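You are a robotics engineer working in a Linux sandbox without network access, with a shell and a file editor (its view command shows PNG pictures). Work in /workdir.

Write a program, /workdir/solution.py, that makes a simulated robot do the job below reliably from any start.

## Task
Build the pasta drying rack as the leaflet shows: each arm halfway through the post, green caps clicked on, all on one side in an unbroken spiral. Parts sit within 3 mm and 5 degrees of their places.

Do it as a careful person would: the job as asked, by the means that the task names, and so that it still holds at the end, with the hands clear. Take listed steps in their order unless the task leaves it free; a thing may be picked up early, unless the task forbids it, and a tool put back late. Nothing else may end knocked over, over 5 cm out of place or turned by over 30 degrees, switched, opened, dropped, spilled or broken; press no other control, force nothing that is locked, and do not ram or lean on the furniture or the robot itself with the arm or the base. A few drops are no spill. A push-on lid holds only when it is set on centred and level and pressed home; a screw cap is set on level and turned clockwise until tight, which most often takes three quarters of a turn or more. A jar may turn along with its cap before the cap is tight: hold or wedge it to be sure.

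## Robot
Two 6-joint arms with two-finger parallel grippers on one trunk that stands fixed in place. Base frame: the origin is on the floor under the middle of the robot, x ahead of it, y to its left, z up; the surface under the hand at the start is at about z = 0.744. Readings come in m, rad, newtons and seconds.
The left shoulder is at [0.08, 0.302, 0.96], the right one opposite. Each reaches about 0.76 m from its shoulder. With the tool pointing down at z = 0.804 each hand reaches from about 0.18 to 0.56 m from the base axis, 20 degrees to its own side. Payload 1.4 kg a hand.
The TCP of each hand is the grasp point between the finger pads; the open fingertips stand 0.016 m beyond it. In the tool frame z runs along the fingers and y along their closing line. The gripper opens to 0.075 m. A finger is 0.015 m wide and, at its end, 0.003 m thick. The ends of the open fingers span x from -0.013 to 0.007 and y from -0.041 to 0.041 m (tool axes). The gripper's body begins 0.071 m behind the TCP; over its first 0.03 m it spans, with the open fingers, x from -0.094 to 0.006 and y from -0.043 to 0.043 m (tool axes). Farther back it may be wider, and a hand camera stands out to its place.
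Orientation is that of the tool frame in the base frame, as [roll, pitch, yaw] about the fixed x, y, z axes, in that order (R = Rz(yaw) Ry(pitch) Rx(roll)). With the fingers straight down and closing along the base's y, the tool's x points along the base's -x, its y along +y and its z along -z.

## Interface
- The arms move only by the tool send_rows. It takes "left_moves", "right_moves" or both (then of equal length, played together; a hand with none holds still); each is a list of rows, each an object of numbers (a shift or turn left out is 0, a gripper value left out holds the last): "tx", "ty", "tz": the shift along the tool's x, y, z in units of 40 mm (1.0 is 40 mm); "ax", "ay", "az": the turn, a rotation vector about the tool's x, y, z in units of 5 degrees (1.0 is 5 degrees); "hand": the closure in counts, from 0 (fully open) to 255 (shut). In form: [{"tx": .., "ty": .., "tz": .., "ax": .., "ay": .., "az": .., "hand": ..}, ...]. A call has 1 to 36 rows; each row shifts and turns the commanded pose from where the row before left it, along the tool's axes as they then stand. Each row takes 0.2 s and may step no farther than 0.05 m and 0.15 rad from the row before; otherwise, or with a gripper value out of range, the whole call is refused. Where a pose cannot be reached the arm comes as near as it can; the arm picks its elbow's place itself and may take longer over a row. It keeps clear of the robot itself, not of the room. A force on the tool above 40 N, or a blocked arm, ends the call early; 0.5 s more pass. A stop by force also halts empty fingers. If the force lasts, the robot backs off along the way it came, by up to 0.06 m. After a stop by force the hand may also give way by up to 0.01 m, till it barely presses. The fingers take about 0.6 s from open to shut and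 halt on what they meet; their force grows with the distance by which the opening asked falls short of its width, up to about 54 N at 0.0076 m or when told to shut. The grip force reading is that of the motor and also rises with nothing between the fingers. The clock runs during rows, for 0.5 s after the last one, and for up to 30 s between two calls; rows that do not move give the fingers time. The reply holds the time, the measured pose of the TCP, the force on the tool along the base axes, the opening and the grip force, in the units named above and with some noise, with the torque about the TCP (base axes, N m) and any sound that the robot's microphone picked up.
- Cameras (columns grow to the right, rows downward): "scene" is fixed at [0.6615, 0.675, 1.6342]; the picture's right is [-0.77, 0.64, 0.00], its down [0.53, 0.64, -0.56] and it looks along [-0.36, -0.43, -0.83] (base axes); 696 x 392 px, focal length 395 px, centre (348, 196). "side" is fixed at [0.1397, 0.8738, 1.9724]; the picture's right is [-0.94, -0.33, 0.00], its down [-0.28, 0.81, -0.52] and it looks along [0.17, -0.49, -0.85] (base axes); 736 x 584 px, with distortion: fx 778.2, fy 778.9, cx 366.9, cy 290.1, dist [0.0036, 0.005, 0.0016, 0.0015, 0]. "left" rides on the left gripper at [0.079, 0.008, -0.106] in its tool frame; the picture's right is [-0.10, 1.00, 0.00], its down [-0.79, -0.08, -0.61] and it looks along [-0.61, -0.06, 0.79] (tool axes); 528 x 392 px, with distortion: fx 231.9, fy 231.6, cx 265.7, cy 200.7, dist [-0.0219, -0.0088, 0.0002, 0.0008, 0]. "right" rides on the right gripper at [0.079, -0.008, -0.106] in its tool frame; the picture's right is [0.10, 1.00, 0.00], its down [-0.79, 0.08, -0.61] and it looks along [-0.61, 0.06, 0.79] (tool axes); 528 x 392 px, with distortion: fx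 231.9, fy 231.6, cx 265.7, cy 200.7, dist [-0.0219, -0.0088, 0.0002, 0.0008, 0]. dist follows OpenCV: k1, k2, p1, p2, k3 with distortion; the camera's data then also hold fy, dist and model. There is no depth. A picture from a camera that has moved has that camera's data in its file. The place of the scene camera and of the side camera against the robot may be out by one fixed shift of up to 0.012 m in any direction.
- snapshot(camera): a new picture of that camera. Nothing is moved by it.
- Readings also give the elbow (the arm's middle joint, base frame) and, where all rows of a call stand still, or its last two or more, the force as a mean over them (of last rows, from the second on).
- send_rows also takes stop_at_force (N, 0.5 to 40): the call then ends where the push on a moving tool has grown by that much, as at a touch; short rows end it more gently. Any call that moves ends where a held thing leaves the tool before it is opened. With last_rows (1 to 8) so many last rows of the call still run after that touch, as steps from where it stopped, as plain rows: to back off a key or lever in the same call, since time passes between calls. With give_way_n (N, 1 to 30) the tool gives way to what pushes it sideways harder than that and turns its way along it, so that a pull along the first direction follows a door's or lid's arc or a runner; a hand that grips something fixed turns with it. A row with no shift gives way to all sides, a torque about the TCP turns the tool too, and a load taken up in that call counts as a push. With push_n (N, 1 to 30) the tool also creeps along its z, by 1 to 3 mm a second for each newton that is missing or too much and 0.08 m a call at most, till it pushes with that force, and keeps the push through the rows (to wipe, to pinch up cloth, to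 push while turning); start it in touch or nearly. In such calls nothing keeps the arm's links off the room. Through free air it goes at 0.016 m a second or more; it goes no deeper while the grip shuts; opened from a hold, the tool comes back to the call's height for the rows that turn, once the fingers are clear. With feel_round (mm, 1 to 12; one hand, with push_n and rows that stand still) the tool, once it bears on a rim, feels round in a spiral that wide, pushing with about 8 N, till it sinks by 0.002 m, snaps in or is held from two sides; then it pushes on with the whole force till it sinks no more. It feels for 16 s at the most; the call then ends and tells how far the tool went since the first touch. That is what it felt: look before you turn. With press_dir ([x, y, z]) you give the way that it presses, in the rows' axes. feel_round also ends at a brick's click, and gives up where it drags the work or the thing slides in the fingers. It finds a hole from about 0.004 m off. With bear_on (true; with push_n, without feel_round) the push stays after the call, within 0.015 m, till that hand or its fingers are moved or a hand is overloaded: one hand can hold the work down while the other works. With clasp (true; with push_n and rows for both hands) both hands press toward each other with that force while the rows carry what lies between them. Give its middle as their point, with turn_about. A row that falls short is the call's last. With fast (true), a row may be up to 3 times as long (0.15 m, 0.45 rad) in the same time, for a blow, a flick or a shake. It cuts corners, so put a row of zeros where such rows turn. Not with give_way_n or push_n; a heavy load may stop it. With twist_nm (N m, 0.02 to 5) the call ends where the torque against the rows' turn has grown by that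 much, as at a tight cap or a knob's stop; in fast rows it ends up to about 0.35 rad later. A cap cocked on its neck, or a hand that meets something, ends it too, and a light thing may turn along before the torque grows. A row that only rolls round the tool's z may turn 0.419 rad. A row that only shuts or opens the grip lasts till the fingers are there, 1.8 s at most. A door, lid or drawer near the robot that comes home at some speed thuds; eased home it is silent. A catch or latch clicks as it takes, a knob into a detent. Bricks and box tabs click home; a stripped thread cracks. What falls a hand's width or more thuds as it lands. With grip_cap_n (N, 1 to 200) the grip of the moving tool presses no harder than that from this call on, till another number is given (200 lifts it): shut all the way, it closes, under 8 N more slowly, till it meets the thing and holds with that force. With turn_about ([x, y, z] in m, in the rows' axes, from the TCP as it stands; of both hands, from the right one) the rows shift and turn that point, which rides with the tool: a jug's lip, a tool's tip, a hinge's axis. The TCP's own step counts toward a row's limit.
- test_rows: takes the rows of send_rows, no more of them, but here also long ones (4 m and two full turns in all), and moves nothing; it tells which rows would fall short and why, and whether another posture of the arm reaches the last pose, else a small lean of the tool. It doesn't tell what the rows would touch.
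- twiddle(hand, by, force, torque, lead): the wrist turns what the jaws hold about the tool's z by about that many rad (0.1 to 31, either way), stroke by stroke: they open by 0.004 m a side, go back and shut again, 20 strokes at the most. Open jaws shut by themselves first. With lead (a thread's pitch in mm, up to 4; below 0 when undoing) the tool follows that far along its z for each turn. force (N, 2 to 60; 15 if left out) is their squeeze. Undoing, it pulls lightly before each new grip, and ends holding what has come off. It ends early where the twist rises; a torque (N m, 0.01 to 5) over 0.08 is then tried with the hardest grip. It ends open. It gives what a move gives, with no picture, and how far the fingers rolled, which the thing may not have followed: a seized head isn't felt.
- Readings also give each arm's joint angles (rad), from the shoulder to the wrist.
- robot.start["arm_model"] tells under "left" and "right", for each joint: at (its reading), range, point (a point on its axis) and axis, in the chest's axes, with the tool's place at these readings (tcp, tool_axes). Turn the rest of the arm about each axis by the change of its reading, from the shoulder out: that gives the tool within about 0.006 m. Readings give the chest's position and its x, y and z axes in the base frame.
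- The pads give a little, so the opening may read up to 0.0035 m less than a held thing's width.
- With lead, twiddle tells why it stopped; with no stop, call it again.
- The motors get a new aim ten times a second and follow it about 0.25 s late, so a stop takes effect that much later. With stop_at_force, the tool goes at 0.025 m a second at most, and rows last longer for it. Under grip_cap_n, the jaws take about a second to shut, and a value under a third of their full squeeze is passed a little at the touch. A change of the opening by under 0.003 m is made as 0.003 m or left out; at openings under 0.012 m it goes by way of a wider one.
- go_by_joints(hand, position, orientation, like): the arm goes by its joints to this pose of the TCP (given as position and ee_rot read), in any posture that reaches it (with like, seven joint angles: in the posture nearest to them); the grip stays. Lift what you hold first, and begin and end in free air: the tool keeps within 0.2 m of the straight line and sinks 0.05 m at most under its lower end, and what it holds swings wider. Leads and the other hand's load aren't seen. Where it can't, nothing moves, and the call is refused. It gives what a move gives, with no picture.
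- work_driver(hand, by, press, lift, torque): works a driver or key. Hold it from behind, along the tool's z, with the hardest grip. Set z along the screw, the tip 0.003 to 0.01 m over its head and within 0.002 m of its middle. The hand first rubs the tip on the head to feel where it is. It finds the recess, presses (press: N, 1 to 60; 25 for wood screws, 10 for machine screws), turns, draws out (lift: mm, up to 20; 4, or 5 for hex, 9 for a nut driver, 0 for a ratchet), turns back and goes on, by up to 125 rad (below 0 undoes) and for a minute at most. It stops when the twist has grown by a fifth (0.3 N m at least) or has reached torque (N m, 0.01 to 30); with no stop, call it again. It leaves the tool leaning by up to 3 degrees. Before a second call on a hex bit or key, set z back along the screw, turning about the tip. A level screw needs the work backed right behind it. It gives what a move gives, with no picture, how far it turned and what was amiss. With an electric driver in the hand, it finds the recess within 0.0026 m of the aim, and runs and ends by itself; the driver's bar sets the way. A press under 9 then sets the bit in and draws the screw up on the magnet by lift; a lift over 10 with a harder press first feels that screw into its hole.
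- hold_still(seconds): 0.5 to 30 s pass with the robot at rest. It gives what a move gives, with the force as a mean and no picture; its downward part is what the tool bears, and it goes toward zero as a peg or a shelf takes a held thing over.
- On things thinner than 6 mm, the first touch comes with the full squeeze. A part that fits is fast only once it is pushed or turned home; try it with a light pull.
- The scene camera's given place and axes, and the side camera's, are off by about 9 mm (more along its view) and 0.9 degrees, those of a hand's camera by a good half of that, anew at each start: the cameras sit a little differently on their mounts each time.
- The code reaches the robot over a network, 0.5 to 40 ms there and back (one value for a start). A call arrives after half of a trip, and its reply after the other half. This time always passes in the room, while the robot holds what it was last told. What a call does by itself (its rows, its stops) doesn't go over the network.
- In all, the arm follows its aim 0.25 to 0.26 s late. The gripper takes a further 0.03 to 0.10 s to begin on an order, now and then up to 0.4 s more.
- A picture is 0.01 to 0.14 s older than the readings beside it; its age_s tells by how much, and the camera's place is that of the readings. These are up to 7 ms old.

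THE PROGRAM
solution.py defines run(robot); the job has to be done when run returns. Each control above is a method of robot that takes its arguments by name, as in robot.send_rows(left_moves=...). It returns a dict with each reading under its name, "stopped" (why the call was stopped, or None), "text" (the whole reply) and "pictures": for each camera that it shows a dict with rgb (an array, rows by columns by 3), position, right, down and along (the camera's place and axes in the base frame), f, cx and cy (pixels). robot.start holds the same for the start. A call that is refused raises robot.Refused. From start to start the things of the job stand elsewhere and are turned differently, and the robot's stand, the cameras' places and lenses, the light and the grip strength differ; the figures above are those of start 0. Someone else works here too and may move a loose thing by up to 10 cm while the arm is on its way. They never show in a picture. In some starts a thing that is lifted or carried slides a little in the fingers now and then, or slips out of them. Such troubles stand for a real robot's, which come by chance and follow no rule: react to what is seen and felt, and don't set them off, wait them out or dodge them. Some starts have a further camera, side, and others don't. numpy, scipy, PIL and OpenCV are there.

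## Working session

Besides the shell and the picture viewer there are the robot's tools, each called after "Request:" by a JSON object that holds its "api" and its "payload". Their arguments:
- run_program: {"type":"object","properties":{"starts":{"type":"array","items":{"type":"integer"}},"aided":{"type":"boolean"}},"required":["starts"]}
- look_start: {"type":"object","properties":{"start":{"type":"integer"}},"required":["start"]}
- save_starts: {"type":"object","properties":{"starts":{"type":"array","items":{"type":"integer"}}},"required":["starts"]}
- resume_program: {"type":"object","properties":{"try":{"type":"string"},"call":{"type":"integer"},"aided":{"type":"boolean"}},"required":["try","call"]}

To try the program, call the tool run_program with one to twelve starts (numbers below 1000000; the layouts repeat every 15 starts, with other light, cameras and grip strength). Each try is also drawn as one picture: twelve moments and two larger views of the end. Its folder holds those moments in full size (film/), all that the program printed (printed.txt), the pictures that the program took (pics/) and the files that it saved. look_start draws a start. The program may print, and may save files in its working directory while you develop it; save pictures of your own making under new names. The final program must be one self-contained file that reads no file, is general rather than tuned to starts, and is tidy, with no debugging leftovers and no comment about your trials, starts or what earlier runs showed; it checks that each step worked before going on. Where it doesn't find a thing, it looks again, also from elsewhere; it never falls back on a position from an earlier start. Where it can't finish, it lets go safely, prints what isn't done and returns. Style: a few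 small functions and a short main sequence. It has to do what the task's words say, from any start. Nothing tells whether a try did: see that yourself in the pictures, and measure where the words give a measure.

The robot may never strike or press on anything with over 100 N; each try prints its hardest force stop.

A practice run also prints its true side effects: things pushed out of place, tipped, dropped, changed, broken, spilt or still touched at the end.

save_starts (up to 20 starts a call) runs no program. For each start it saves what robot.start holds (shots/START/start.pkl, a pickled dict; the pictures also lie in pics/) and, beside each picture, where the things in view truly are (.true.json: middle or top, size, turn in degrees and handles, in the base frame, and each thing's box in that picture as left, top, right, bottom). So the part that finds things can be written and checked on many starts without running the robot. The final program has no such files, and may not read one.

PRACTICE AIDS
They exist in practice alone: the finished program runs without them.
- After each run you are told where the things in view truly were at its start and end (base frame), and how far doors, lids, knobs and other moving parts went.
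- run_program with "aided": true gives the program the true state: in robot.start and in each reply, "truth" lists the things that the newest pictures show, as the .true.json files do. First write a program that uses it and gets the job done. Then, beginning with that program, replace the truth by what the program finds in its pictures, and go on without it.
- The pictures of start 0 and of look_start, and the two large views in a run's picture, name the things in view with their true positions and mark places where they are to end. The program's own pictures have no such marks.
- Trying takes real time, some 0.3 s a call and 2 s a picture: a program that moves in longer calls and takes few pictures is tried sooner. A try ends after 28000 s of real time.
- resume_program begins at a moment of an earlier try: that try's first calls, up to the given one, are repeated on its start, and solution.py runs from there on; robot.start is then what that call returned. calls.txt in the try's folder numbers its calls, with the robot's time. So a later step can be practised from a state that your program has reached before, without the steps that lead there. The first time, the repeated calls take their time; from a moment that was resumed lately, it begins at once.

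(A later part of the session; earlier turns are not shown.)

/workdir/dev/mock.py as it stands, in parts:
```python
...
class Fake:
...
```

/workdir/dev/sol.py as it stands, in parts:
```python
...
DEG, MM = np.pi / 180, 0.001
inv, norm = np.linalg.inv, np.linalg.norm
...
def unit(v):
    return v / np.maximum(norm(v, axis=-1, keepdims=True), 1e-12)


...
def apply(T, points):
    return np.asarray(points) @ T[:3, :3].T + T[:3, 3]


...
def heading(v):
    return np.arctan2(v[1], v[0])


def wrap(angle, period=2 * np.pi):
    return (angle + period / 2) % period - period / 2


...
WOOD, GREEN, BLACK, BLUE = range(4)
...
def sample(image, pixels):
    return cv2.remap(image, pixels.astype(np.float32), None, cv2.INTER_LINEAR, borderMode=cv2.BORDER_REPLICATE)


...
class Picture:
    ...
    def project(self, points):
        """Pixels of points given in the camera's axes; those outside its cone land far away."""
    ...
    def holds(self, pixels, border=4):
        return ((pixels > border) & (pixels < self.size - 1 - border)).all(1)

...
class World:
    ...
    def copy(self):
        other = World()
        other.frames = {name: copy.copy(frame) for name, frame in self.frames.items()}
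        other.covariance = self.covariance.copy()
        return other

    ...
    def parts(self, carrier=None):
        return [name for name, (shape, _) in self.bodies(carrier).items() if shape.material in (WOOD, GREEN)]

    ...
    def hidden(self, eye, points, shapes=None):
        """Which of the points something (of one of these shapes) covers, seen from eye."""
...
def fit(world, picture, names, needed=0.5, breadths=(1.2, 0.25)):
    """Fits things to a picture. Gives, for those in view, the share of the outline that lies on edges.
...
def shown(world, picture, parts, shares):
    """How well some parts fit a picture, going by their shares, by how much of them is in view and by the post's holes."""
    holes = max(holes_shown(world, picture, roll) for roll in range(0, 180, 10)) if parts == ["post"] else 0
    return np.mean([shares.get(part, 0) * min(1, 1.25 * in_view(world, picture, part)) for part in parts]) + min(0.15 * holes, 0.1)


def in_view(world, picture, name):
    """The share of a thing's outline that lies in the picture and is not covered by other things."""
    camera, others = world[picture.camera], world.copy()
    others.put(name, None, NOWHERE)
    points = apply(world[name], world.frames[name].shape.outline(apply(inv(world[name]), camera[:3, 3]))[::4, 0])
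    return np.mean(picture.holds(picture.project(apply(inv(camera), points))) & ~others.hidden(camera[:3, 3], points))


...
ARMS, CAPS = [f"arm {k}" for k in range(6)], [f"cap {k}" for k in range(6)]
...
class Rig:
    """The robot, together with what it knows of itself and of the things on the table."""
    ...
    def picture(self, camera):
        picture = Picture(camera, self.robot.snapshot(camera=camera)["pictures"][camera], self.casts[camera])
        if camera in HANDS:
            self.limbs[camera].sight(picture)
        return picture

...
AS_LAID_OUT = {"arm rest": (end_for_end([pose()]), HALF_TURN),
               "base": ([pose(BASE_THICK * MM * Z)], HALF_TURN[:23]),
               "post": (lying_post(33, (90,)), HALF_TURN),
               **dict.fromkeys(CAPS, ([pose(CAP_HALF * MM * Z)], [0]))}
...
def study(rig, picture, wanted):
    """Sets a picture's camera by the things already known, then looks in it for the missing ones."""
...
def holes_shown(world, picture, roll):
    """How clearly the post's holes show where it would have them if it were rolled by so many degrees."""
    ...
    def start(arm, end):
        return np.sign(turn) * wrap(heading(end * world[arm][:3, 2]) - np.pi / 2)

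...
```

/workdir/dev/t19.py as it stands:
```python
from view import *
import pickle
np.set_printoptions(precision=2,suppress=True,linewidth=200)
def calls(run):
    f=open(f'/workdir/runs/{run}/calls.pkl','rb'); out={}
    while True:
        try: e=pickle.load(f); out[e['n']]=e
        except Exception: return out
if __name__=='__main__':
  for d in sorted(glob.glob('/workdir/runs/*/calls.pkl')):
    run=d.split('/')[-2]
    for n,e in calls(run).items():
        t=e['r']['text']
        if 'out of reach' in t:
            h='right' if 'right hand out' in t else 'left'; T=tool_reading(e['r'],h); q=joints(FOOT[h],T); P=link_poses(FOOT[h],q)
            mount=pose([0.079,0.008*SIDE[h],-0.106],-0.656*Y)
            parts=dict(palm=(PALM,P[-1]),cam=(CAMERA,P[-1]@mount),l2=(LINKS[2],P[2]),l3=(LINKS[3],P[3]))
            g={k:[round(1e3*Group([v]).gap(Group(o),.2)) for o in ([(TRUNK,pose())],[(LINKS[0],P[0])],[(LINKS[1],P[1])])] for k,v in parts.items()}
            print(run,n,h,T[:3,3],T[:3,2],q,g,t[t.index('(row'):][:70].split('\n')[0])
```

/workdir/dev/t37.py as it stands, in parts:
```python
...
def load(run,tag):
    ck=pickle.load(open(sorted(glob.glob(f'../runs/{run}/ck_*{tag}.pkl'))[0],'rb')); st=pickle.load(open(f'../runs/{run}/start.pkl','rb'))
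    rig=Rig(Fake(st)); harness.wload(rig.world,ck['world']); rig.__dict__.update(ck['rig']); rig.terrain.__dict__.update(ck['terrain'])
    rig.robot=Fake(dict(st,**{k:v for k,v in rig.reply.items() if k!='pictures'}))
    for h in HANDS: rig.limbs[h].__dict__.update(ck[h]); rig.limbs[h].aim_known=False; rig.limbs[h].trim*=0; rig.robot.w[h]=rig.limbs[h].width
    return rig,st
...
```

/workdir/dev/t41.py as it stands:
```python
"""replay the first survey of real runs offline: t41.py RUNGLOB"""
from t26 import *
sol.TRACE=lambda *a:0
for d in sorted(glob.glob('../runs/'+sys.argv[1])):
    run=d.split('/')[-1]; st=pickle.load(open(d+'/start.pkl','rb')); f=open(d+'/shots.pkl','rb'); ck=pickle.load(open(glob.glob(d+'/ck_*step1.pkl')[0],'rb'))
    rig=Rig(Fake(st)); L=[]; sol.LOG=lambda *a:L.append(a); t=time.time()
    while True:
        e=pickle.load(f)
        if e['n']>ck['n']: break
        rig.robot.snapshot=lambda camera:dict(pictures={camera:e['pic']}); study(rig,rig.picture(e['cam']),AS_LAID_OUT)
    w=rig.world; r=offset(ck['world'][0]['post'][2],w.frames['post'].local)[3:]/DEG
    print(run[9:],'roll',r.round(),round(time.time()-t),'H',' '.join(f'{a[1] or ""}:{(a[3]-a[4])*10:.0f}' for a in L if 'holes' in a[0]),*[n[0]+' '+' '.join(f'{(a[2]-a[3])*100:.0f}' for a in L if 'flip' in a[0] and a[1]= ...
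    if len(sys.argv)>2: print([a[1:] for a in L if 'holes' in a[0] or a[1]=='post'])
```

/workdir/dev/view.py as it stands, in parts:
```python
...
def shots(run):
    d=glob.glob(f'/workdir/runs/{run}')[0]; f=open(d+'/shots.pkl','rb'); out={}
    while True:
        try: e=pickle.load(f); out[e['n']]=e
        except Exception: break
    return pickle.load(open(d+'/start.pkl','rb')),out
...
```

```bash
cd /workdir/dev; cat view.py zoom.py t26.py | cut -c1-260; python3 - <<'E'
import t37,glob
for d in sorted(glob.glob('../runs/02[23]_*')):
    rig,st=t37.load(d.split('/')[-1],'step1'); print(d[12:],rig.world['arm 0'][:3,2].round(1)[:2],end='; ')
E
grep -E "see#" ../runs/023_start1003/out.txt | head -12 | cut -c1-120
```

```text
"""python3 view.py RUN "[call numbers]" cols scale [fit|raw|pre] [crop]: overlays of the program's pictures -> tmp/a.png"""
from cal import *
import cal,harness,glob
def shots(run):
    d=glob.glob(f'/workdir/runs/{run}')[0]; f=open(d+'/shots.pkl','rb'); out={}
    while True:
        try: e=pickle.load(f); out[e['n']]=e
        except Exception: break
    return pickle.load(open(d+'/start.pkl','rb')),out
class Dummy:
    def __init__(s,st): s.start=st
def rig_at(st,e):
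    rig=Rig(Dummy(st)); harness.wload(rig.world,e['world']); return rig,Picture(e['cam'],e['pic'],rig.casts[e['cam']])
if __name__=='__main__':
    ims=[]; mode=sys.argv[5] if len(sys.argv)>5 else 'fit'; sc=float(sys.argv[4]); crop=eval(sys.argv[6]) if len(sys.argv)>6 else None
    for run,idx in zip(sys.argv[1].split(','),sys.argv[2].split(';')):
      st,S=shots(run)
      for n in eval(idx):
        rig,p=rig_at(st,S[n]); w=rig.world
        if mode=='pre': dots(p,Outline(w,p,w.parts()).pixels,(0,255,255))
        if mode=='fit': fit(w,p,[k for k in w.parts()],0.0)
        im=canvas(p)
        if crop: im=im[crop[1]*3:crop[3]*3,crop[0]*3:crop[2]*3]
        im=cv2.resize(im,None,fx=sc/3,fy=sc/3,interpolation=cv2.INTER_AREA); cv2.putText(im,f'{run[-8:]} #{n} {S[n]["cam"]}',(3,14),0,.5,(0,255,255),1); ims.append(im)
    sheet(ims,int(sys.argv[3]))
def hit(w,p,name,px,z):
    T=inv(w[name])@w[p.camera]; xy=cv2.undistortPoints(np.array([[px]],float),np.array([[p.focal[0],0,p.centre[0]],[0,p.focal[1],p.centre[1]],[0,0,1]]),np.array(p.distortion,float))[0,0]
    d=T[:3,:3]@np.r_[xy,1]; return (T[:3,3]+d*(z*MM-T[2,3])/d[2])/MM
"""zoom.py RUNS "[n..];[n..]" cols name "point(mm)" halfwidth_px [pre|raw|fit]"""
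from view import *
ims=[]; R=int(sys.argv[6]); mode=sys.argv[7] if len(sys.argv)>7 else 'raw'; K=max(2,round(200/R)); cal.SC=K
for run,idx in zip(sys.argv[1].split(','),sys.argv[2].split(';')):
    st,S=shots(run)
    for n in eval(idx):
        rig,p=rig_at(st,S[n]); w=rig.world; name=sys.argv[4]
        if name in HANDS: name=w.parts(name)[0]
        if mode=='pre': dots(p,Outline(w,p,w.parts()).pixels,(0,255,255))
        if mode=='fit': fit(w,p,w.parts(),0.)
        c=p.project(apply(inv(w[p.camera])@w[name],[np.array(eval(sys.argv[5]))*MM]))[0]
        im=cv2.getRectSubPix(canvas(p),(2*R*K,2*R*K),tuple((c+.5)*K)); im=np.uint8(np.clip(im*(230/np.percentile(im,97)),0,255))
        if w[p.camera][2,1]>0: im=im[::-1,::-1].copy()
        cv2.putText(im,f'{run[-8:]} #{n} {S[n]["cam"]}',(3,14),0,.5,(0,255,255),1); ims.append(im)
sheet(ims,int(sys.argv[3]))
from t17 import *
from view import shots,rig_at
import collections,glob
def real(run,n):
    st,S=shots(run); rig,p=rig_at(st,S[n]); ck=pickle.load(open(sorted(glob.glob(f'../runs/{run}/ck_*step2.pkl'))[0],'rb')); rig.terrain.__dict__.update(ck['terrain']); rig.spot=ck['rig']['spot']
    from t19 import calls
    r=[e for k,e in calls(run).items() if k<=n][-1]['r']; rig.robot=Fake(dict(st,**r))
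    for h,l in rig.limbs.items(): l.q=l.wanted=joints(FOOT[h],tool_reading(r,h)); l.width=rig.robot.w[h]=r[h+'_grip_width']
    rig.reply=r; return rig
def log(*a):
    if 'NO VIEW' in str(a):
        L=sys._getframe(1).f_locals; c=collections.defaultdict(list)
        for _,T in L['views']:
            o=L['others']; o.put(L['hand'],None,T); cam=o[L['hand']+' camera']; x,y,z=apply(inv(cam),L['points']).T
            hid=[n for n,(s,B) in o.bodies().items() if any(q.hides(*(lambda l:(l[0],l[1:]))(apply(inv(B),np.vstack([cam[:3,3],L['points']])))).any() for q in s.solids)]
            r=L['target']-cam[:3,3]; y=why(L['space'],T,1); c[(hid[0] if hid else '',(y[0],y[2]) if y[1]<12 else 'ok')].append((round(heading(r)/DEG),round(-np.arcsin(unit(r)[2])/DEG),round(norm(r)*100),y[1]))
        print(L['target'])
        for k,v in c.items(): print(k,len(v),v[:8])
        sys.exit()
    else: print(*a)
if __name__=='__main__':
    rig=real('020_start1',176); patch(); sol.LOG=log; thread_arm(rig,0)
start16 [ 1.  -0.2]; start18 [ 1.  -0.1]; start21 [0.9 0.3]; start27 [ 1.  -0.2]; start28 [ 0.9 -0.5]; start34 [1.  0.1]; start55 [1.  0.2]; start58 [1.  0.3]; start80 [ 1.  -0.1]; start81 [0.9 0.3]; start10014 [ 1.  -0.1]; start1003 [-0.9  0.5]; start20006 [1. 0.]; start2010 [1.  0.2]; start3001 [ 1.  -0.3]; start30014 [ 0.9 -0.4]; start4007 [1.  0.2]; start5013 [ 1.  -0.1]; start6004 [1.  0.1]; start7010 [ 1.  -0.1]; start8016 [0.9 0.3]; start9008 [ 1.  -0.1];    see#5 scene  | 
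   see#6 side  b:100 p:99 | b[7,-2,-5]y9t0 p[8,-1,-5]y-129t90
   see#7 left  lf-1:100 lf1:68 | 
   see#7 left  b:100 p:95 | b[6,-4,-3]y9t0 p[7,-3,-3]y-129t90
   see#8 right rf-1:100 rf1:98 | 
   see#8 right b:100 p:89 | b[4,-2,-4]y9t0 p[5,-1,-4]y-129t90
   see#10 left  lf-1:96 lf1:71 | 
   see#10 left  b:100 p:97 | b[5,-2,-4]y9t0 p[6,-1,-4]y-129t90
   see#12 right b:99 p:87 | b[2,1,-2]y9t0 p[3,1,-2]y-129t90
   see#14 left  lf-1:55 lf1:96 | 
   see#14 left  b:99 p:98 | b[2,1,-3]y9t0 p[4,1,-3]y-129t90
   see#16 right b:100 p:89 | b[2,1,-3]y9t0 p[4,2,-3]y-129t90
```

```bash
cd /workdir/dev; cat > t42.py <<'E'
"""replay the first survey; compare both ways round of the arm rest in each picture"""
from t26 import *
sol.TRACE=lambda *a:0
for d in sorted(glob.glob('../runs/'+sys.argv[1])):
    run=d.split('/')[-1]; st=pickle.load(open(d+'/start.pkl','rb')); f=open(d+'/shots.pkl','rb'); ck=pickle.load(open(glob.glob(d+'/ck_*step1.pkl')[0],'rb'))
    rig=Rig(Fake(st)); L=[]; sol.LOG=lambda *a:L.append(a); w=rig.world
    while True:
        e=pickle.load(f)
        if e['n']>ck['n']: break
        L.clear(); rig.robot.snapshot=lambda camera:dict(pictures={camera:e['pic']}); p=rig.picture(e['cam']); study(rig,p,AS_LAID_OUT)
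        t=w.copy(); sh=fit(t,p,ARMS)
        print(run,e['n'],e['cam'],w['arm 0'][0,2].round(1),round(shown(t,p,ARMS,sh),2),[round(in_view(t,p,a),1) for a in ARMS][::2],[float(a[3]) for a in L if a[1]=='arm rest'])
E
python3 t42.py 023_start1003 | sed 's/np.float64//g'; python3 view.py 023_start1003 "[5,6,8,12,16,20]" 3 0.9 raw
```

```text
023_start1003 5 scene 1.0 0.0 [(0.0), (0.0), (0.0)] [0.44, 0.44, 0.62, 0.55]
023_start1003 6 side 0.9 0.91 [(1.0), (1.0), (0.8)] [0.85, 0.89, 0.28, 0.29]
023_start1003 7 left 0.9 0.0 [(0.0), (0.0), (0.0)] []
023_start1003 8 right 0.9 0.51 [(0.6), (0.5), (0.4)] [0.63, 0.51, 0.67, 0.51]
023_start1003 10 left 0.9 0.05 [(0.2), (0.0), (0.0)] []
023_start1003 12 right 0.9 0.39 [(0.6), (0.4), (0.2)] []
023_start1003 14 left 0.9 0.31 [(0.4), (0.4), (0.1)] []
023_start1003 16 right 0.9 0.0 [(0.0), (0.0), (0.0)] []
023_start1003 18 left 0.9 0.0 [(0.0), (0.0), (0.0)] []
023_start1003 20 right 0.9 0.0 [(0.0), (0.0), (0.0)] []
```

View /workdir/tmp/a.png

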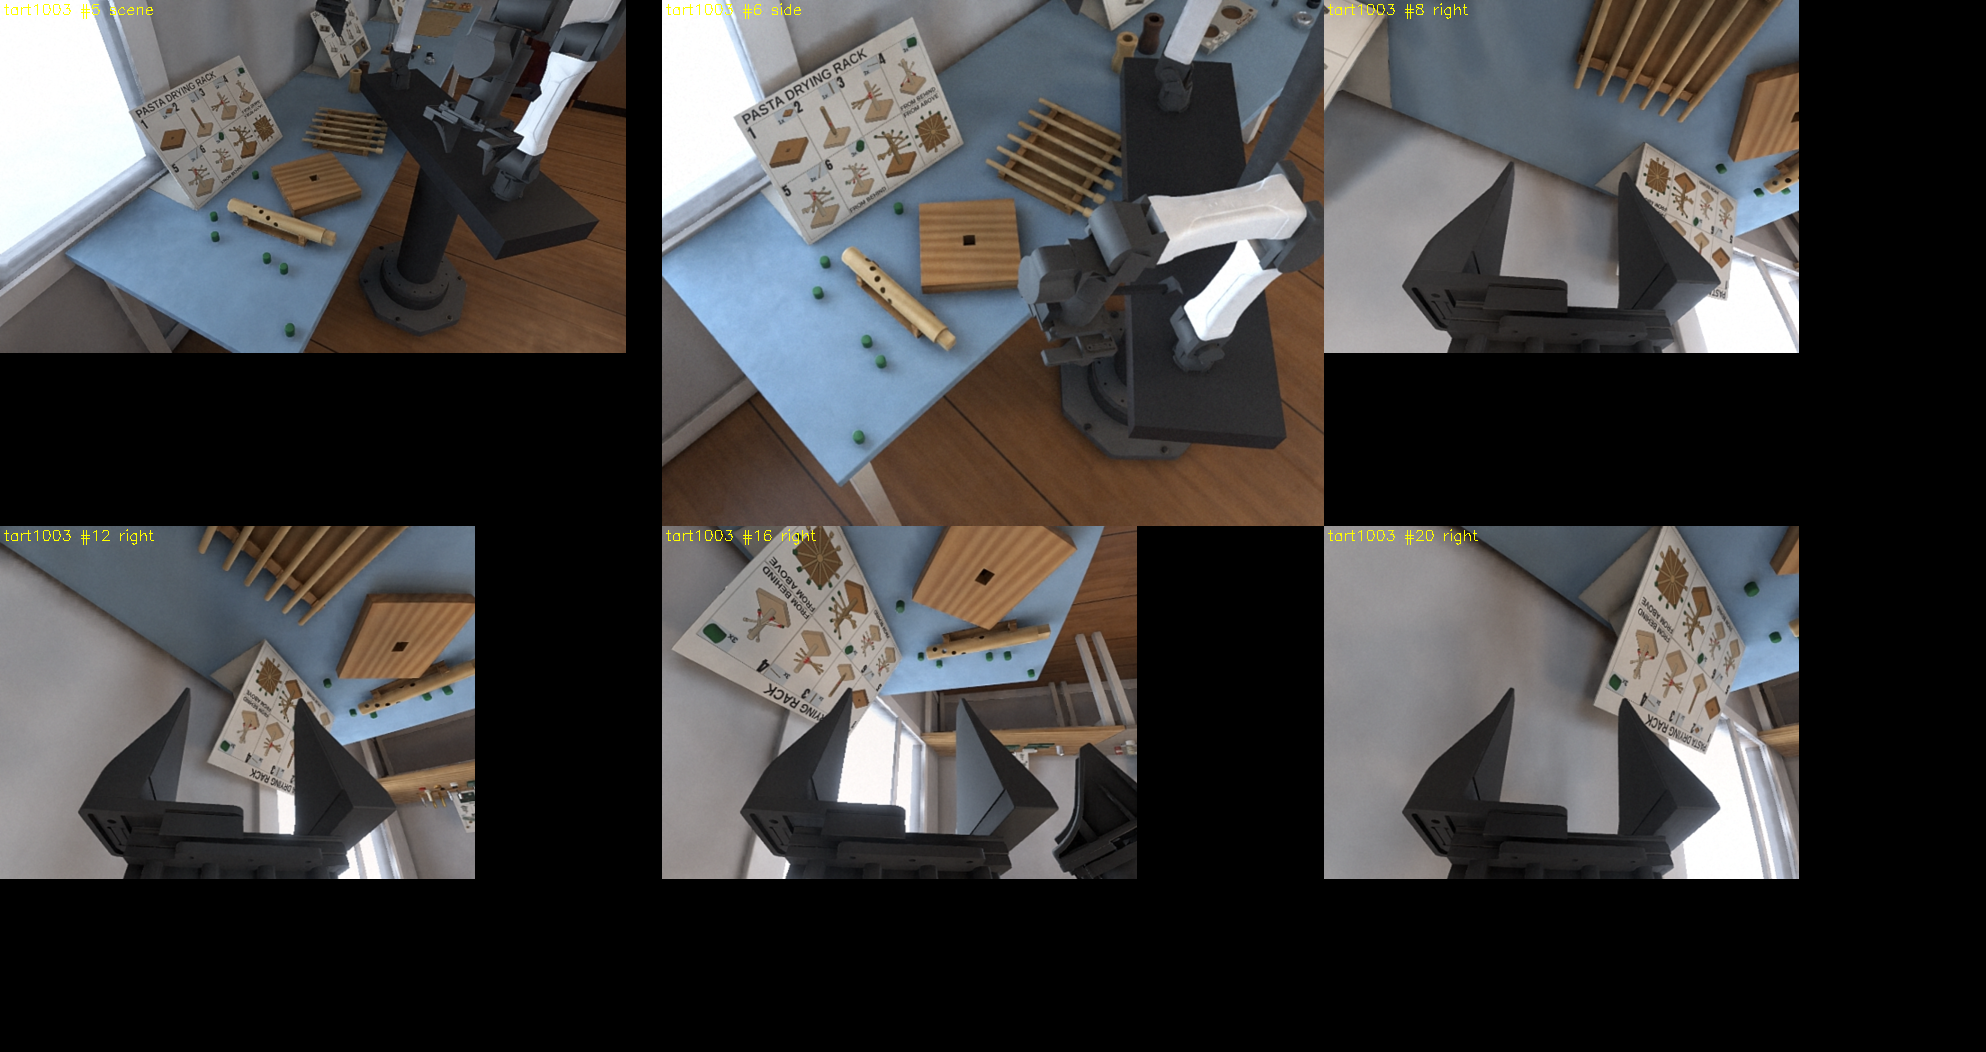

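```bash
cd /workdir && dev/e <<'E'
cut('e','def shown(world','def in_view','''def shown(world, picture, parts, shares):
    """How well some parts fit a picture, going by their shares, by how much of them is in view and by their marks."""
    return np.mean([shares.get(part, 0) * min(1, 1.25 * in_view(world, picture, part)) + 0.1 * marks_shown(world, picture, part)
                    for part in parts])


def marks_shown(world, picture, name):
    """How clearly a rod shows that it lies this way round, from -1 to 1."""
    if name == "post":
        return np.clip(1.5 * max(holes_shown(world, picture, roll) for roll in range(0, 180, 10)), -1, 1)
    return (thick_end(world, picture, name, -129) - thick_end(world, picture, name, 121)) / 2 if name in ARMS else 0


def thick_end(world, picture, arm, along):
    """How clearly an arm shows a head so far along it, from -1 to 1."""
    camera, centres = world[picture.camera], apply(world[arm], np.outer([along, 0.83 * along], MM * Z))
    sight = unit(camera[:3, 3] - centres[0])
    points = centres[:, None] + np.outer(np.arange(-14, 15) * MM, unit(np.cross(world[arm][:3, 2], sight)))
    pixels = picture.project(apply(inv(camera), points.reshape(-1, 3)))
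    if not picture.holds(pixels).all() or world.hidden(camera[:3, 3], centres + 0.02 * sight).any():
        return 0
    end, shaft = sample(picture.material, pixels.reshape(2, -1, 2))[..., WOOD].sum(1)
    return np.clip((end - shaft) / 3.5 - 1, -1, 1) * (5 < shaft < 20)


''')
E
cd dev; sed -i "s/print(run\[9:\],'roll'/print(run[9:],w['arm 0'][0,2].round(1),[round(float(a[3])*100) for a in L if a[1]=='arm rest' and 'find' in a[0] and a[3]>.6],'roll'/; s/'H',' '.join(f'{a\[1\] or \"\"}:{(a\[3\]-a\[4\])\*10:.0f}' for a in L if 'holes' in a\[0\]),//" t41.py;  export OPENBLAS_NUM_THREADS=1; (timeout 550 python3 t41.py '022_*' > ../tmp/o1 2>&1 & timeout 550 python3 t41.py '023_*' > ../tmp/o2 2>&1; wait); cat ../tmp/o1 ../tmp/o2
```

```text
16 1.0 [82, 105, 82, 105, 67, 72] roll [ 0. -0. -0.] 13 p  a 
18 1.0 [85, 105] roll [-0.  0.  0.] 12 p  a 
21 0.9 [103, 88, 65, 67, 63, 78] roll [-0.  0.  0.] 13 p  a 
27 1.0 [74, 100, 73, 100, 68, 64, 64, 62] roll [-0.  0.  0.] 15 p  a 
28 0.9 [61, 83, 95, 82, 92] roll [-0.  0.  0.] 16 p  a 
34 1.0 [109, 81, 81, 108, 94, 65, 65, 93, 87, 61, 86, 88, 88] roll [-0.  0.  0.] 15 p  a 
55 -1.0 [103, 91, 93, 70, 92, 78, 78, 81, 79, 84, 84, 86, 79, 85] roll [ 0. -0. -0.] 16 p  a -22
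58 1.0 [100, 78, 100, 86, 102, 73, 102, 73, 67, 69, 63, 80] roll [-0.  0.  0.] 13 p  a 
80 -1.0 [68, 95, 69, 95, 83, 78, 76, 89] roll [ 0. -0. -0.] 15 p -34 a -22
81 0.9 [106, 80, 85, 86, 64, 67, 64, 80, 82, 76, 81, 79] roll [-0.  0.  0.] 16 p  a 
10014 1.0 [73, 101, 70, 98, 66, 69] roll [ 0. -0. -0.] 12 p  a 
1003 0.9 [62, 78, 93, 67] roll [-0.  0.  0.] 13 p  a 
20006 1.0 [91, 69, 83, 88, 83, 87] roll [-0.  0.  0.] 12 p  a 
2010 -1.0 [94, 75, 89, 80, 75, 77, 75, 82, 77, 85, 77, 83] roll [-0.  0.  0.] 16 p  a -25
3001 1.0 [86, 108] roll [-0.  0.  0.] 12 p  a 
30014 0.9 [77, 104, 76, 105] roll [-0.  0.  0.] 10 p  a 
4007 1.0 [94, 63] roll [ 0. -0. -0.] 11 p  a 
5013 1.0 [64, 90, 63, 91] roll [ 0. -0. -0.] 13 p  a 
6004 1.0 [81, 61, 87, 61, 87, 61, 91, 71, 61, 75] roll [ 0. -0. 90.] 12 p  a 
7010 1.0 [89, 102, 88, 99, 63, 77, 71, 80, 62] roll [ 0. -0. -0.] 13 p  a 
8016 0.9 [102, 91] roll [ 0. -0. -0.] 12 p  a 
9008 1.0 [74, 101, 74, 101] roll [-0.  0.  0.] 13 p  a 
```

```bash
cd /workdir && dev/e <<'E'
sub('h','''        if camera_set and steep and np.mean([shares.get(part, 1) for part in parts]) < 0.4 and in_view(world, picture, parts[0]) > 0.7:''',
'''        share = np.mean([shares.get(part, 1) + 0.1 * marks_shown(world, picture, part) for part in parts])
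        if camera_set and steep and share < 0.4 and in_view(world, picture, parts[0]) > 0.7:''')
sub('h','0.4 < (share := shown(world, picture, parts, shares)) < 0.94:','0.4 < share < 0.92:')
E
cd dev; export OPENBLAS_NUM_THREADS=1; (timeout 550 python3 t41.py '022_*' > ../tmp/o1 2>&1 & timeout 550 python3 t41.py '02[34]_*' > ../tmp/o2 2>&1; wait); cat ../tmp/o1 ../tmp/o2 | sed 's/\[[0-9, ]*\] roll//' | tr -s ' ' | tr '\n' ';'
```

```text
16 1.0 [ 0. -0. -0.] 11 p a ;18 1.0 [-0. 0. 0.] 9 p a ;21 0.9 [-0. 0. 0.] 9 p a ;27 1.0 [-0. 0. 0.] 11 p a ;28 0.9 [-0. 0. 0.] 12 p a ;34 1.0 [-0. 0. 0.] 11 p a ;55 1.0 [ 0. -0. -0.] 12 p a ;58 1.0 [ 0. -0. -0.] 8 p a ;80 1.0 [ 0. -0. -0.] 10 p -34 a ;81 0.9 [-0. 0. 0.] 10 p a ;10014 1.0 [ 0. -0. -0.] 12 p a ;1003 0.9 [-0. 0. 0.] 10 p a ;20006 1.0 [-0. 0. 0.] 8 p a ;2010 1.0 [-0. 0. 0.] 11 p a ;3001 1.0 [-0. 0. 0.] 9 p a ;30014 0.9 [-0. 0. 0.] 8 p a ;4007 1.0 [ 0. -0. -0.] 9 p a ;5013 1.0 [ 0. -0. -0.] 11 p a ;6004 1.0 [ 0. -0. 90.] 10 p a ;7010 1.0 [ 0. -0. -0.] 10 p a ;8016 0.9 [ 0. -0. -0.] 9 p a ;9008 1.0 [-0. 0. 0.] 9 p a ;0 1.0 [ 0. -0. -0.] 8 p a ;1 1.0 [ 0. -180. -0.] 8 p a ;10 1.0 [ 0. -0. -0.] 9 p a ;12 1.0 [ 0. -0. -0.] 10 p a ;15 1.0 [ -0. 180. 0.] 9 p a ;2 1.0 [-0. 0. 0.] 11 p a ;3 1.0 [ -0. 180. 0.] 10 p a ;7 1.0 [ 0. -0. -0.] 9 p a ;
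```

```bash
cd /workdir/dev; python3 - <<'E'
import t37,glob
from t37 import *
for d in sorted(glob.glob('../runs/024_*')):
    rig,st=t37.load(d.split('/')[-1],'step1'); t=[t for t in st['truth'] if t['name'].endswith('post')][0]; print(d[12:],round(wrap(heading(rig.world['post'][:3,2])-t['yaw']*DEG)/DEG),rig.world['arm 0'][0,2].round(1),end='; ')
E
echo; for d in ../runs/024_*; do echo "== $d $(ls $d | grep dropped)"; grep -E "DROP|SETBACK|slipped|stopped|FAILED|Error|END" $d/out.txt | cut -c1-70 | tr '\n' '|'; echo; done
```

```text
start0 91 1.0; start1 -90 1.0; start10 90 -1.0; start12 90 -1.0; start15 -89 -1.0; start2 90 -1.0; start3 -90 -1.0; start7 90 1.0; 
== ../runs/024_start0 ck_131_dropped.pkl
DROP at 1 9|DROP at 4 9|END|
== ../runs/024_start1 ck_77_dropped.pkl
SETBACK cap 4 has moved|DROP at 8 20|DROP at 9 17|DROP at 6 14|SETBACK no way to take the post|END|
== ../runs/024_start10 ck_103_dropped.pkl
DROP at 3 18|DROP at 15 18|DROP at 15 19|SETBACK no way to x|SETBACK no way to x|END|
== ../runs/024_start12 ck_141_dropped.pkl
DROP at 3 17|DROP at 13 20|DROP at 1 19|SETBACK no way to x|SETBACK no way to x|END|
== ../runs/024_start15 ck_55_dropped.pkl
SETBACK cap 3 did not show where expected|SETBACK no way to x|SETBACK no way to x|SETBACK no way to take the post|END|
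== ../runs/024_start2 ck_106_dropped.pkl
DROP at 2 19|DROP at 2 20|DROP at 4 22|SETBACK no way to x|SETBACK no way to x|END|
== ../runs/024_start3 ck_81_dropped.pkl
DROP at 12 21|DROP at 14 19|SETBACK no way to x|SETBACK no way to x|SETBACK no way to take the post|END|
== ../runs/024_start7 ck_104_dropped.pkl
DROP at 4 17|DROP at 16 20|DROP at 2 9|DROP at 6 12|DROP at 24 25|END|
```

```bash
cd /workdir/dev; python3 - <<'E'
from view import *
for d in sorted(glob.glob('../runs/024_*')):
    run=d.split('/')[-1]; st,S=shots(run); n0=int(glob.glob(d+'/ck_*dropped.pkl')[0].split('_')[-2]); print(run,[(n,S[n]['cam'][0:2]) for n in S if n>n0][:4],max(S))
E
python3 view.py 024_start0,024_start1,024_start7 "[133];[79];[106]" 3 0.9 raw
```

```text
024_start0 [(134, 'sc'), (135, 'si'), (136, 'le'), (137, 'ri')] 151
024_start1 [(78, 'sc'), (79, 'si'), (80, 'le'), (81, 'ri')] 95
024_start10 [(104, 'sc'), (105, 'si'), (106, 'le'), (107, 'ri')] 122
024_start12 [(142, 'sc'), (143, 'si'), (144, 'le'), (145, 'ri')] 159
024_start15 [(56, 'sc'), (57, 'si'), (58, 'le'), (59, 'ri')] 73
024_start2 [(107, 'sc'), (108, 'si'), (109, 'le'), (110, 'ri')] 124
024_start3 [(82, 'sc'), (83, 'si'), (84, 'le'), (85, 'ri')] 99
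024_start7 [(105, 'sc'), (106, 'si'), (107, 'le'), (108, 'ri')] 122Traceback (most recent call last):
  File "/workdir/dev/view.py", line 19, in <module>
    rig,p=rig_at(st,S[n]); w=rig.world
                    ~^^^
KeyError: 133
```

View /workdir/tmp/a.png

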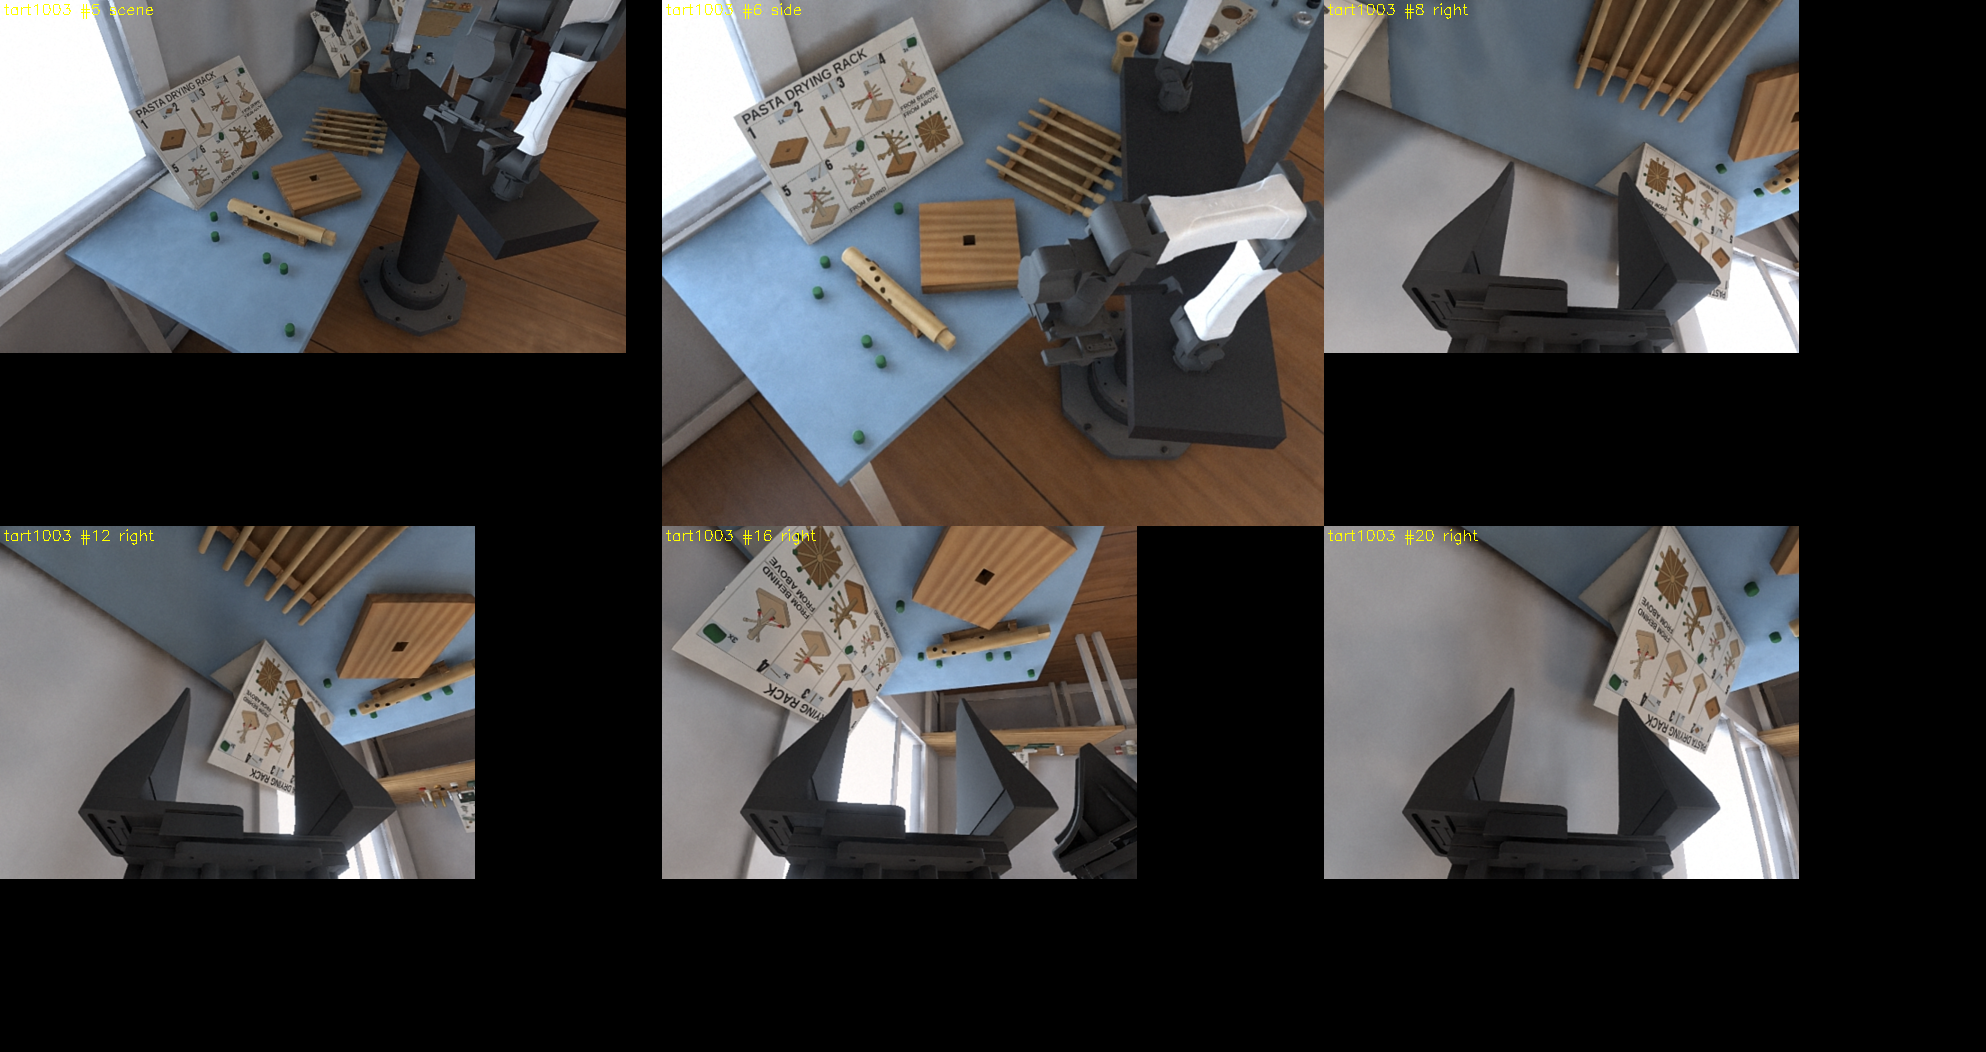

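```bash
cd /workdir/dev; python3 view.py 024_start0,024_start1,024_start7 "[135];[79];[106]" 3 1 raw "(100,60,560,520)" && python3 - <<'E'
from view import *
st,S=shots('024_start7'); 
for t in S[106]['truth']:
    if 'cap' in t['name'] or 'post' in t['name']: print(t['name'],np.round(t['centre'],3),t['yaw'],t['tilt'])
print(t.keys())
E
```

```text
drying rack post [0.53 0.15 0.78] -88.0 90
arm end cap [0.61 0.08 0.8 ] -46.0 0
arm end cap [0.7  0.26 0.76] -148.0 0
arm end cap [0.61 0.39 0.76] 151.0 0
arm end cap [0.54 0.24 0.76] -66.0 0
arm end cap [0.43 0.38 0.76] 28.0 0
arm end cap [0.42 0.26 0.76] 36.0 0
post rest [0.54 0.15 0.76] -88.0 0
dict_keys(['name', 'centre', 'size', 'yaw', 'tilt', 'foot_top_z'])
```

View /workdir/tmp/a.png

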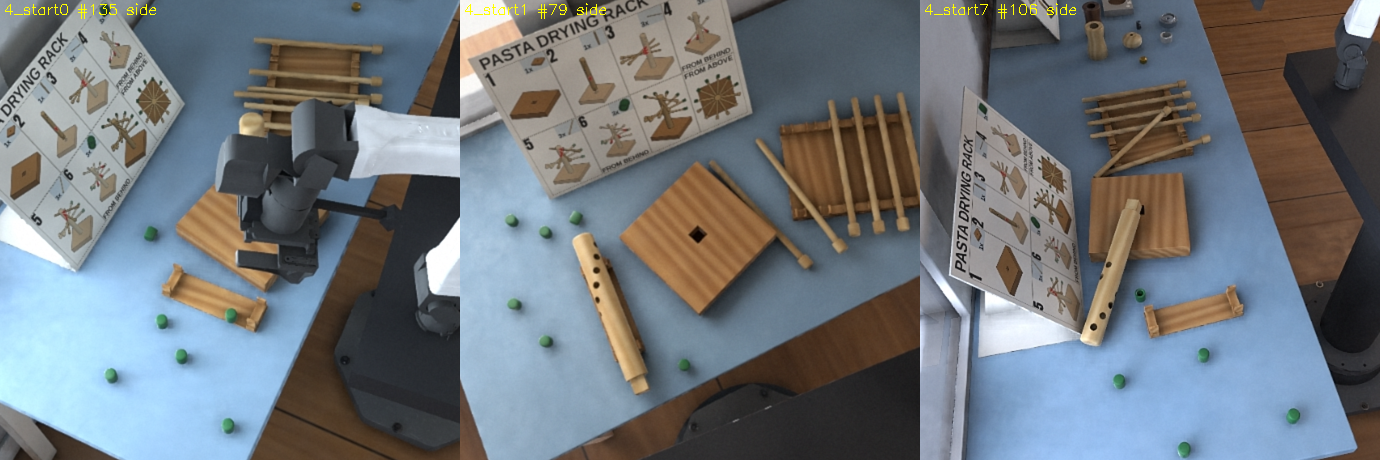

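```bash
cd /workdir; grep -l "left the tool" runs/*/out.txt; grep -E "^STEP|best (take|move)|left the tool|SETBACK" runs/023_start20006/out.txt | cut -c1-200 | head -24; grep -B3 -A1 "left the tool" runs/023_start20006/out.txt runs/023_start10014/out.txt -h | cut -c1-230
```

```text
runs/020_start7/out.txt
runs/023_start10014/out.txt
runs/023_start20006/out.txt
STEP 0 look_around [] call 0 t 0 real 0
STEP 1 gather_caps [] call 21 t 26 real 43
  best move cap 0 (15, 0)
  best move cap 1 (15, 0)
  best move cap 2 (15, 3)
STEP 2 mount_post [] call 69 t 96 real 146
  best take the post (12, 1)
STEP 3 slide_rack [] call 118 t 154 real 233
STEP 4 mount_first_arm [] call 135 t 173 real 261
  best take an arm (16, 2)
STEP 5 mount_arm [0] call 172 t 229 real 343
STEP 6 mount_arm [1] call 172 t 229 real 343
  best take an arm (16, 2)
    #205 t284 send r n6 [ 307.9 -342.8  809.5] F [1.1, -0.2, -1.9] w 0.0 !! ['stopped in row 6 (right hand): the held thing left the tool; the commanded pose is now the measured one'] STOP stopped in 
SETBACK Setback('arm 1 slipped out of the right hand') ['mount_arm', 'pick', 'withdraw', 'glide', 'follow', 'drive', 'send']
  best take an arm (16, 2)
    #223 t303 send r n6 [ 307.1 -385.1  807.9] F [-0.6, -0.2, -2.3] w 0.0 !! ['stopped in row 6 (right hand): the held thing left the tool; the commanded pose is now the measured one'] STOP stopped in
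SETBACK Setback('arm 2 slipped out of the right hand') ['mount_arm', 'pick', 'withdraw', 'glide', 'follow', 'drive', 'send']
  best take an arm (16, 3)
STEP 7 mount_arm [2] call 272 t 359 real 530
  best take an arm (15, 4)
STEP 8 mount_cap [2] call 312 t 411 real 605
  best take a cap (15, 0)
STEP 9 mount_cap [1] call 359 t 471 real 714
    #203 t282 send r n5 [ 303.9 -342.9  760.1] F [0.5, 1.0, 0.6] w 0.0435
   settle right [ 0.4 -0.5 -1. ]
    #204 t283 send r n2 [ 304.1 -342.5  759.6] F [0.0, -0.9, 2.1] w 0.0187
    #205 t284 send r n6 [ 307.9 -342.8  809.5] F [1.1, -0.2, -1.9] w 0.0 !! ['stopped in row 6 (right hand): the held thing left the tool; the commanded pose is now the measured one'] STOP stopped in row 6 (right hand): the held t
SETBACK Setback('arm 1 slipped out of the right hand') ['mount_arm', 'pick', 'withdraw', 'glide', 'follow', 'drive', 'send']
--
    #221 t301 send r n5 [ 304.4 -385.   757.9] F [0.3, 0.1, 2.1] w 0.0445
   settle right [0.6 0.1 0.3]
    #222 t302 send r n2 [ 304.3 -384.7  757. ] F [-0.2, 0.0, 1.3] w 0.0187
    #223 t303 send r n6 [ 307.1 -385.1  807.9] F [-0.6, -0.2, -2.3] w 0.0 !! ['stopped in row 6 (right hand): the held thing left the tool; the commanded pose is now the measured one'] STOP stopped in row 6 (right hand): the held 
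SETBACK Setback('arm 2 slipped out of the right hand') ['mount_arm', 'pick', 'withdraw', 'glide', 'follow', 'drive', 'send']
--
   settle left [-0.2  0.2  0.1]
    #122 t165 send l n2 [572.4  -8.8 868.8] F [-2.3, 0.7, 0.6] w 0.0368
slide [-53.9  12.5   0. ]
    #123 t167 send l n7 [493.8   2.5 835.8] F [0.4, -0.3, -0.5] w 0.0 !! ['stopped in row 7 (left hand): the held thing left the tool; the commanded pose is now the measured one'] STOP stopped in row 7 (left hand): the held thing 
SETBACK Setback('an arm was stopped on its way') ['slide_rack', 'glide', 'follow', 'drive', 'send']
```

```bash
cd /workdir/dev; python3 - <<'E'
from view import *
st,S=shots('024_start7'); 
for n in sorted(S)[::6]+[106,110]: print(n,S[n]['cam'],[(t['centre'],t['tilt']) for t in S[n]['truth'] if t['name'].endswith('post')],len(S[n]['truth']))
print(set(t['name'] for t in st['truth']))
E
grep "see#" ../runs/023_start3001/out.txt | tail -2 | cut -c1-250
```

```text
5 scene [([0.531, 0.155, 0.778], 90)] 15
14 left [([0.531, 0.155, 0.778], 90)] 16
33 left [([0.531, 0.155, 0.778], 90)] 16
48 left [([0.531, 0.155, 0.778], 90)] 16
63 left [([0.531, 0.155, 0.778], 90)] 16
80 left [([0.531, 0.155, 0.778], 90)] 16
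101 left [([0.531, 0.155, 0.778], 90)] 16
107 left [([0.531, 0.155, 0.778], 90)] 16
118 left [([0.531, 0.155, 0.778], 90)] 16
106 side [([0.531, 0.155, 0.778], 90)] 16
110 left [([0.531, 0.155, 0.778], 90)] 16
{'drying rack post', 'brass grinder nut', 'white burr ring', 'drying rack arm', 'drying rack base', 'arm end cap'}
   see#887 right b:91 p:89 c3:85 c4:100 a0:90 a1:94 a2:97 a3:95 a4:84 a5:94 | b[-1,2,1]y158t0 p[-1,2,2]y158t0
   see#889 right b:100 p:73 c0:55 c1:50 c4:77 c5:85 a0:98 a1:82 a2:93 a3:93 a4:91 a5:81 | b[-1,3,1]y158t0 p[-1,2,3]y158t0
```

```bash
cd /workdir/dev; python3 - <<'E'
from t19 import calls
for run in('024_start7','024_start1','023_start3001'):
    C=calls(run); print(run,[(n,[t['centre'][2] for t in C[n]['r'].get('truth',[]) if t['name'].endswith('post')],'truth' in C[n]['r']) for n in sorted(C)[10:110:14]])
E
```

```text
024_start7 [(21, [0.778], True), (43, [], True), (67, [], True), (89, [], True), (113, [], True)]
024_start1 [(21, [0.773], True), (38, [0.773], True), (63, [0.773], True), (90, [0.773], True)]
023_start3001 [(19, [0.767], True), (39, [0.923], True), (57, [0.89], True), (77, [0.89], True), (96, [0.891], True), (118, [0.89], True), (138, [0.89], True), (161, [0.89], True)]
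```

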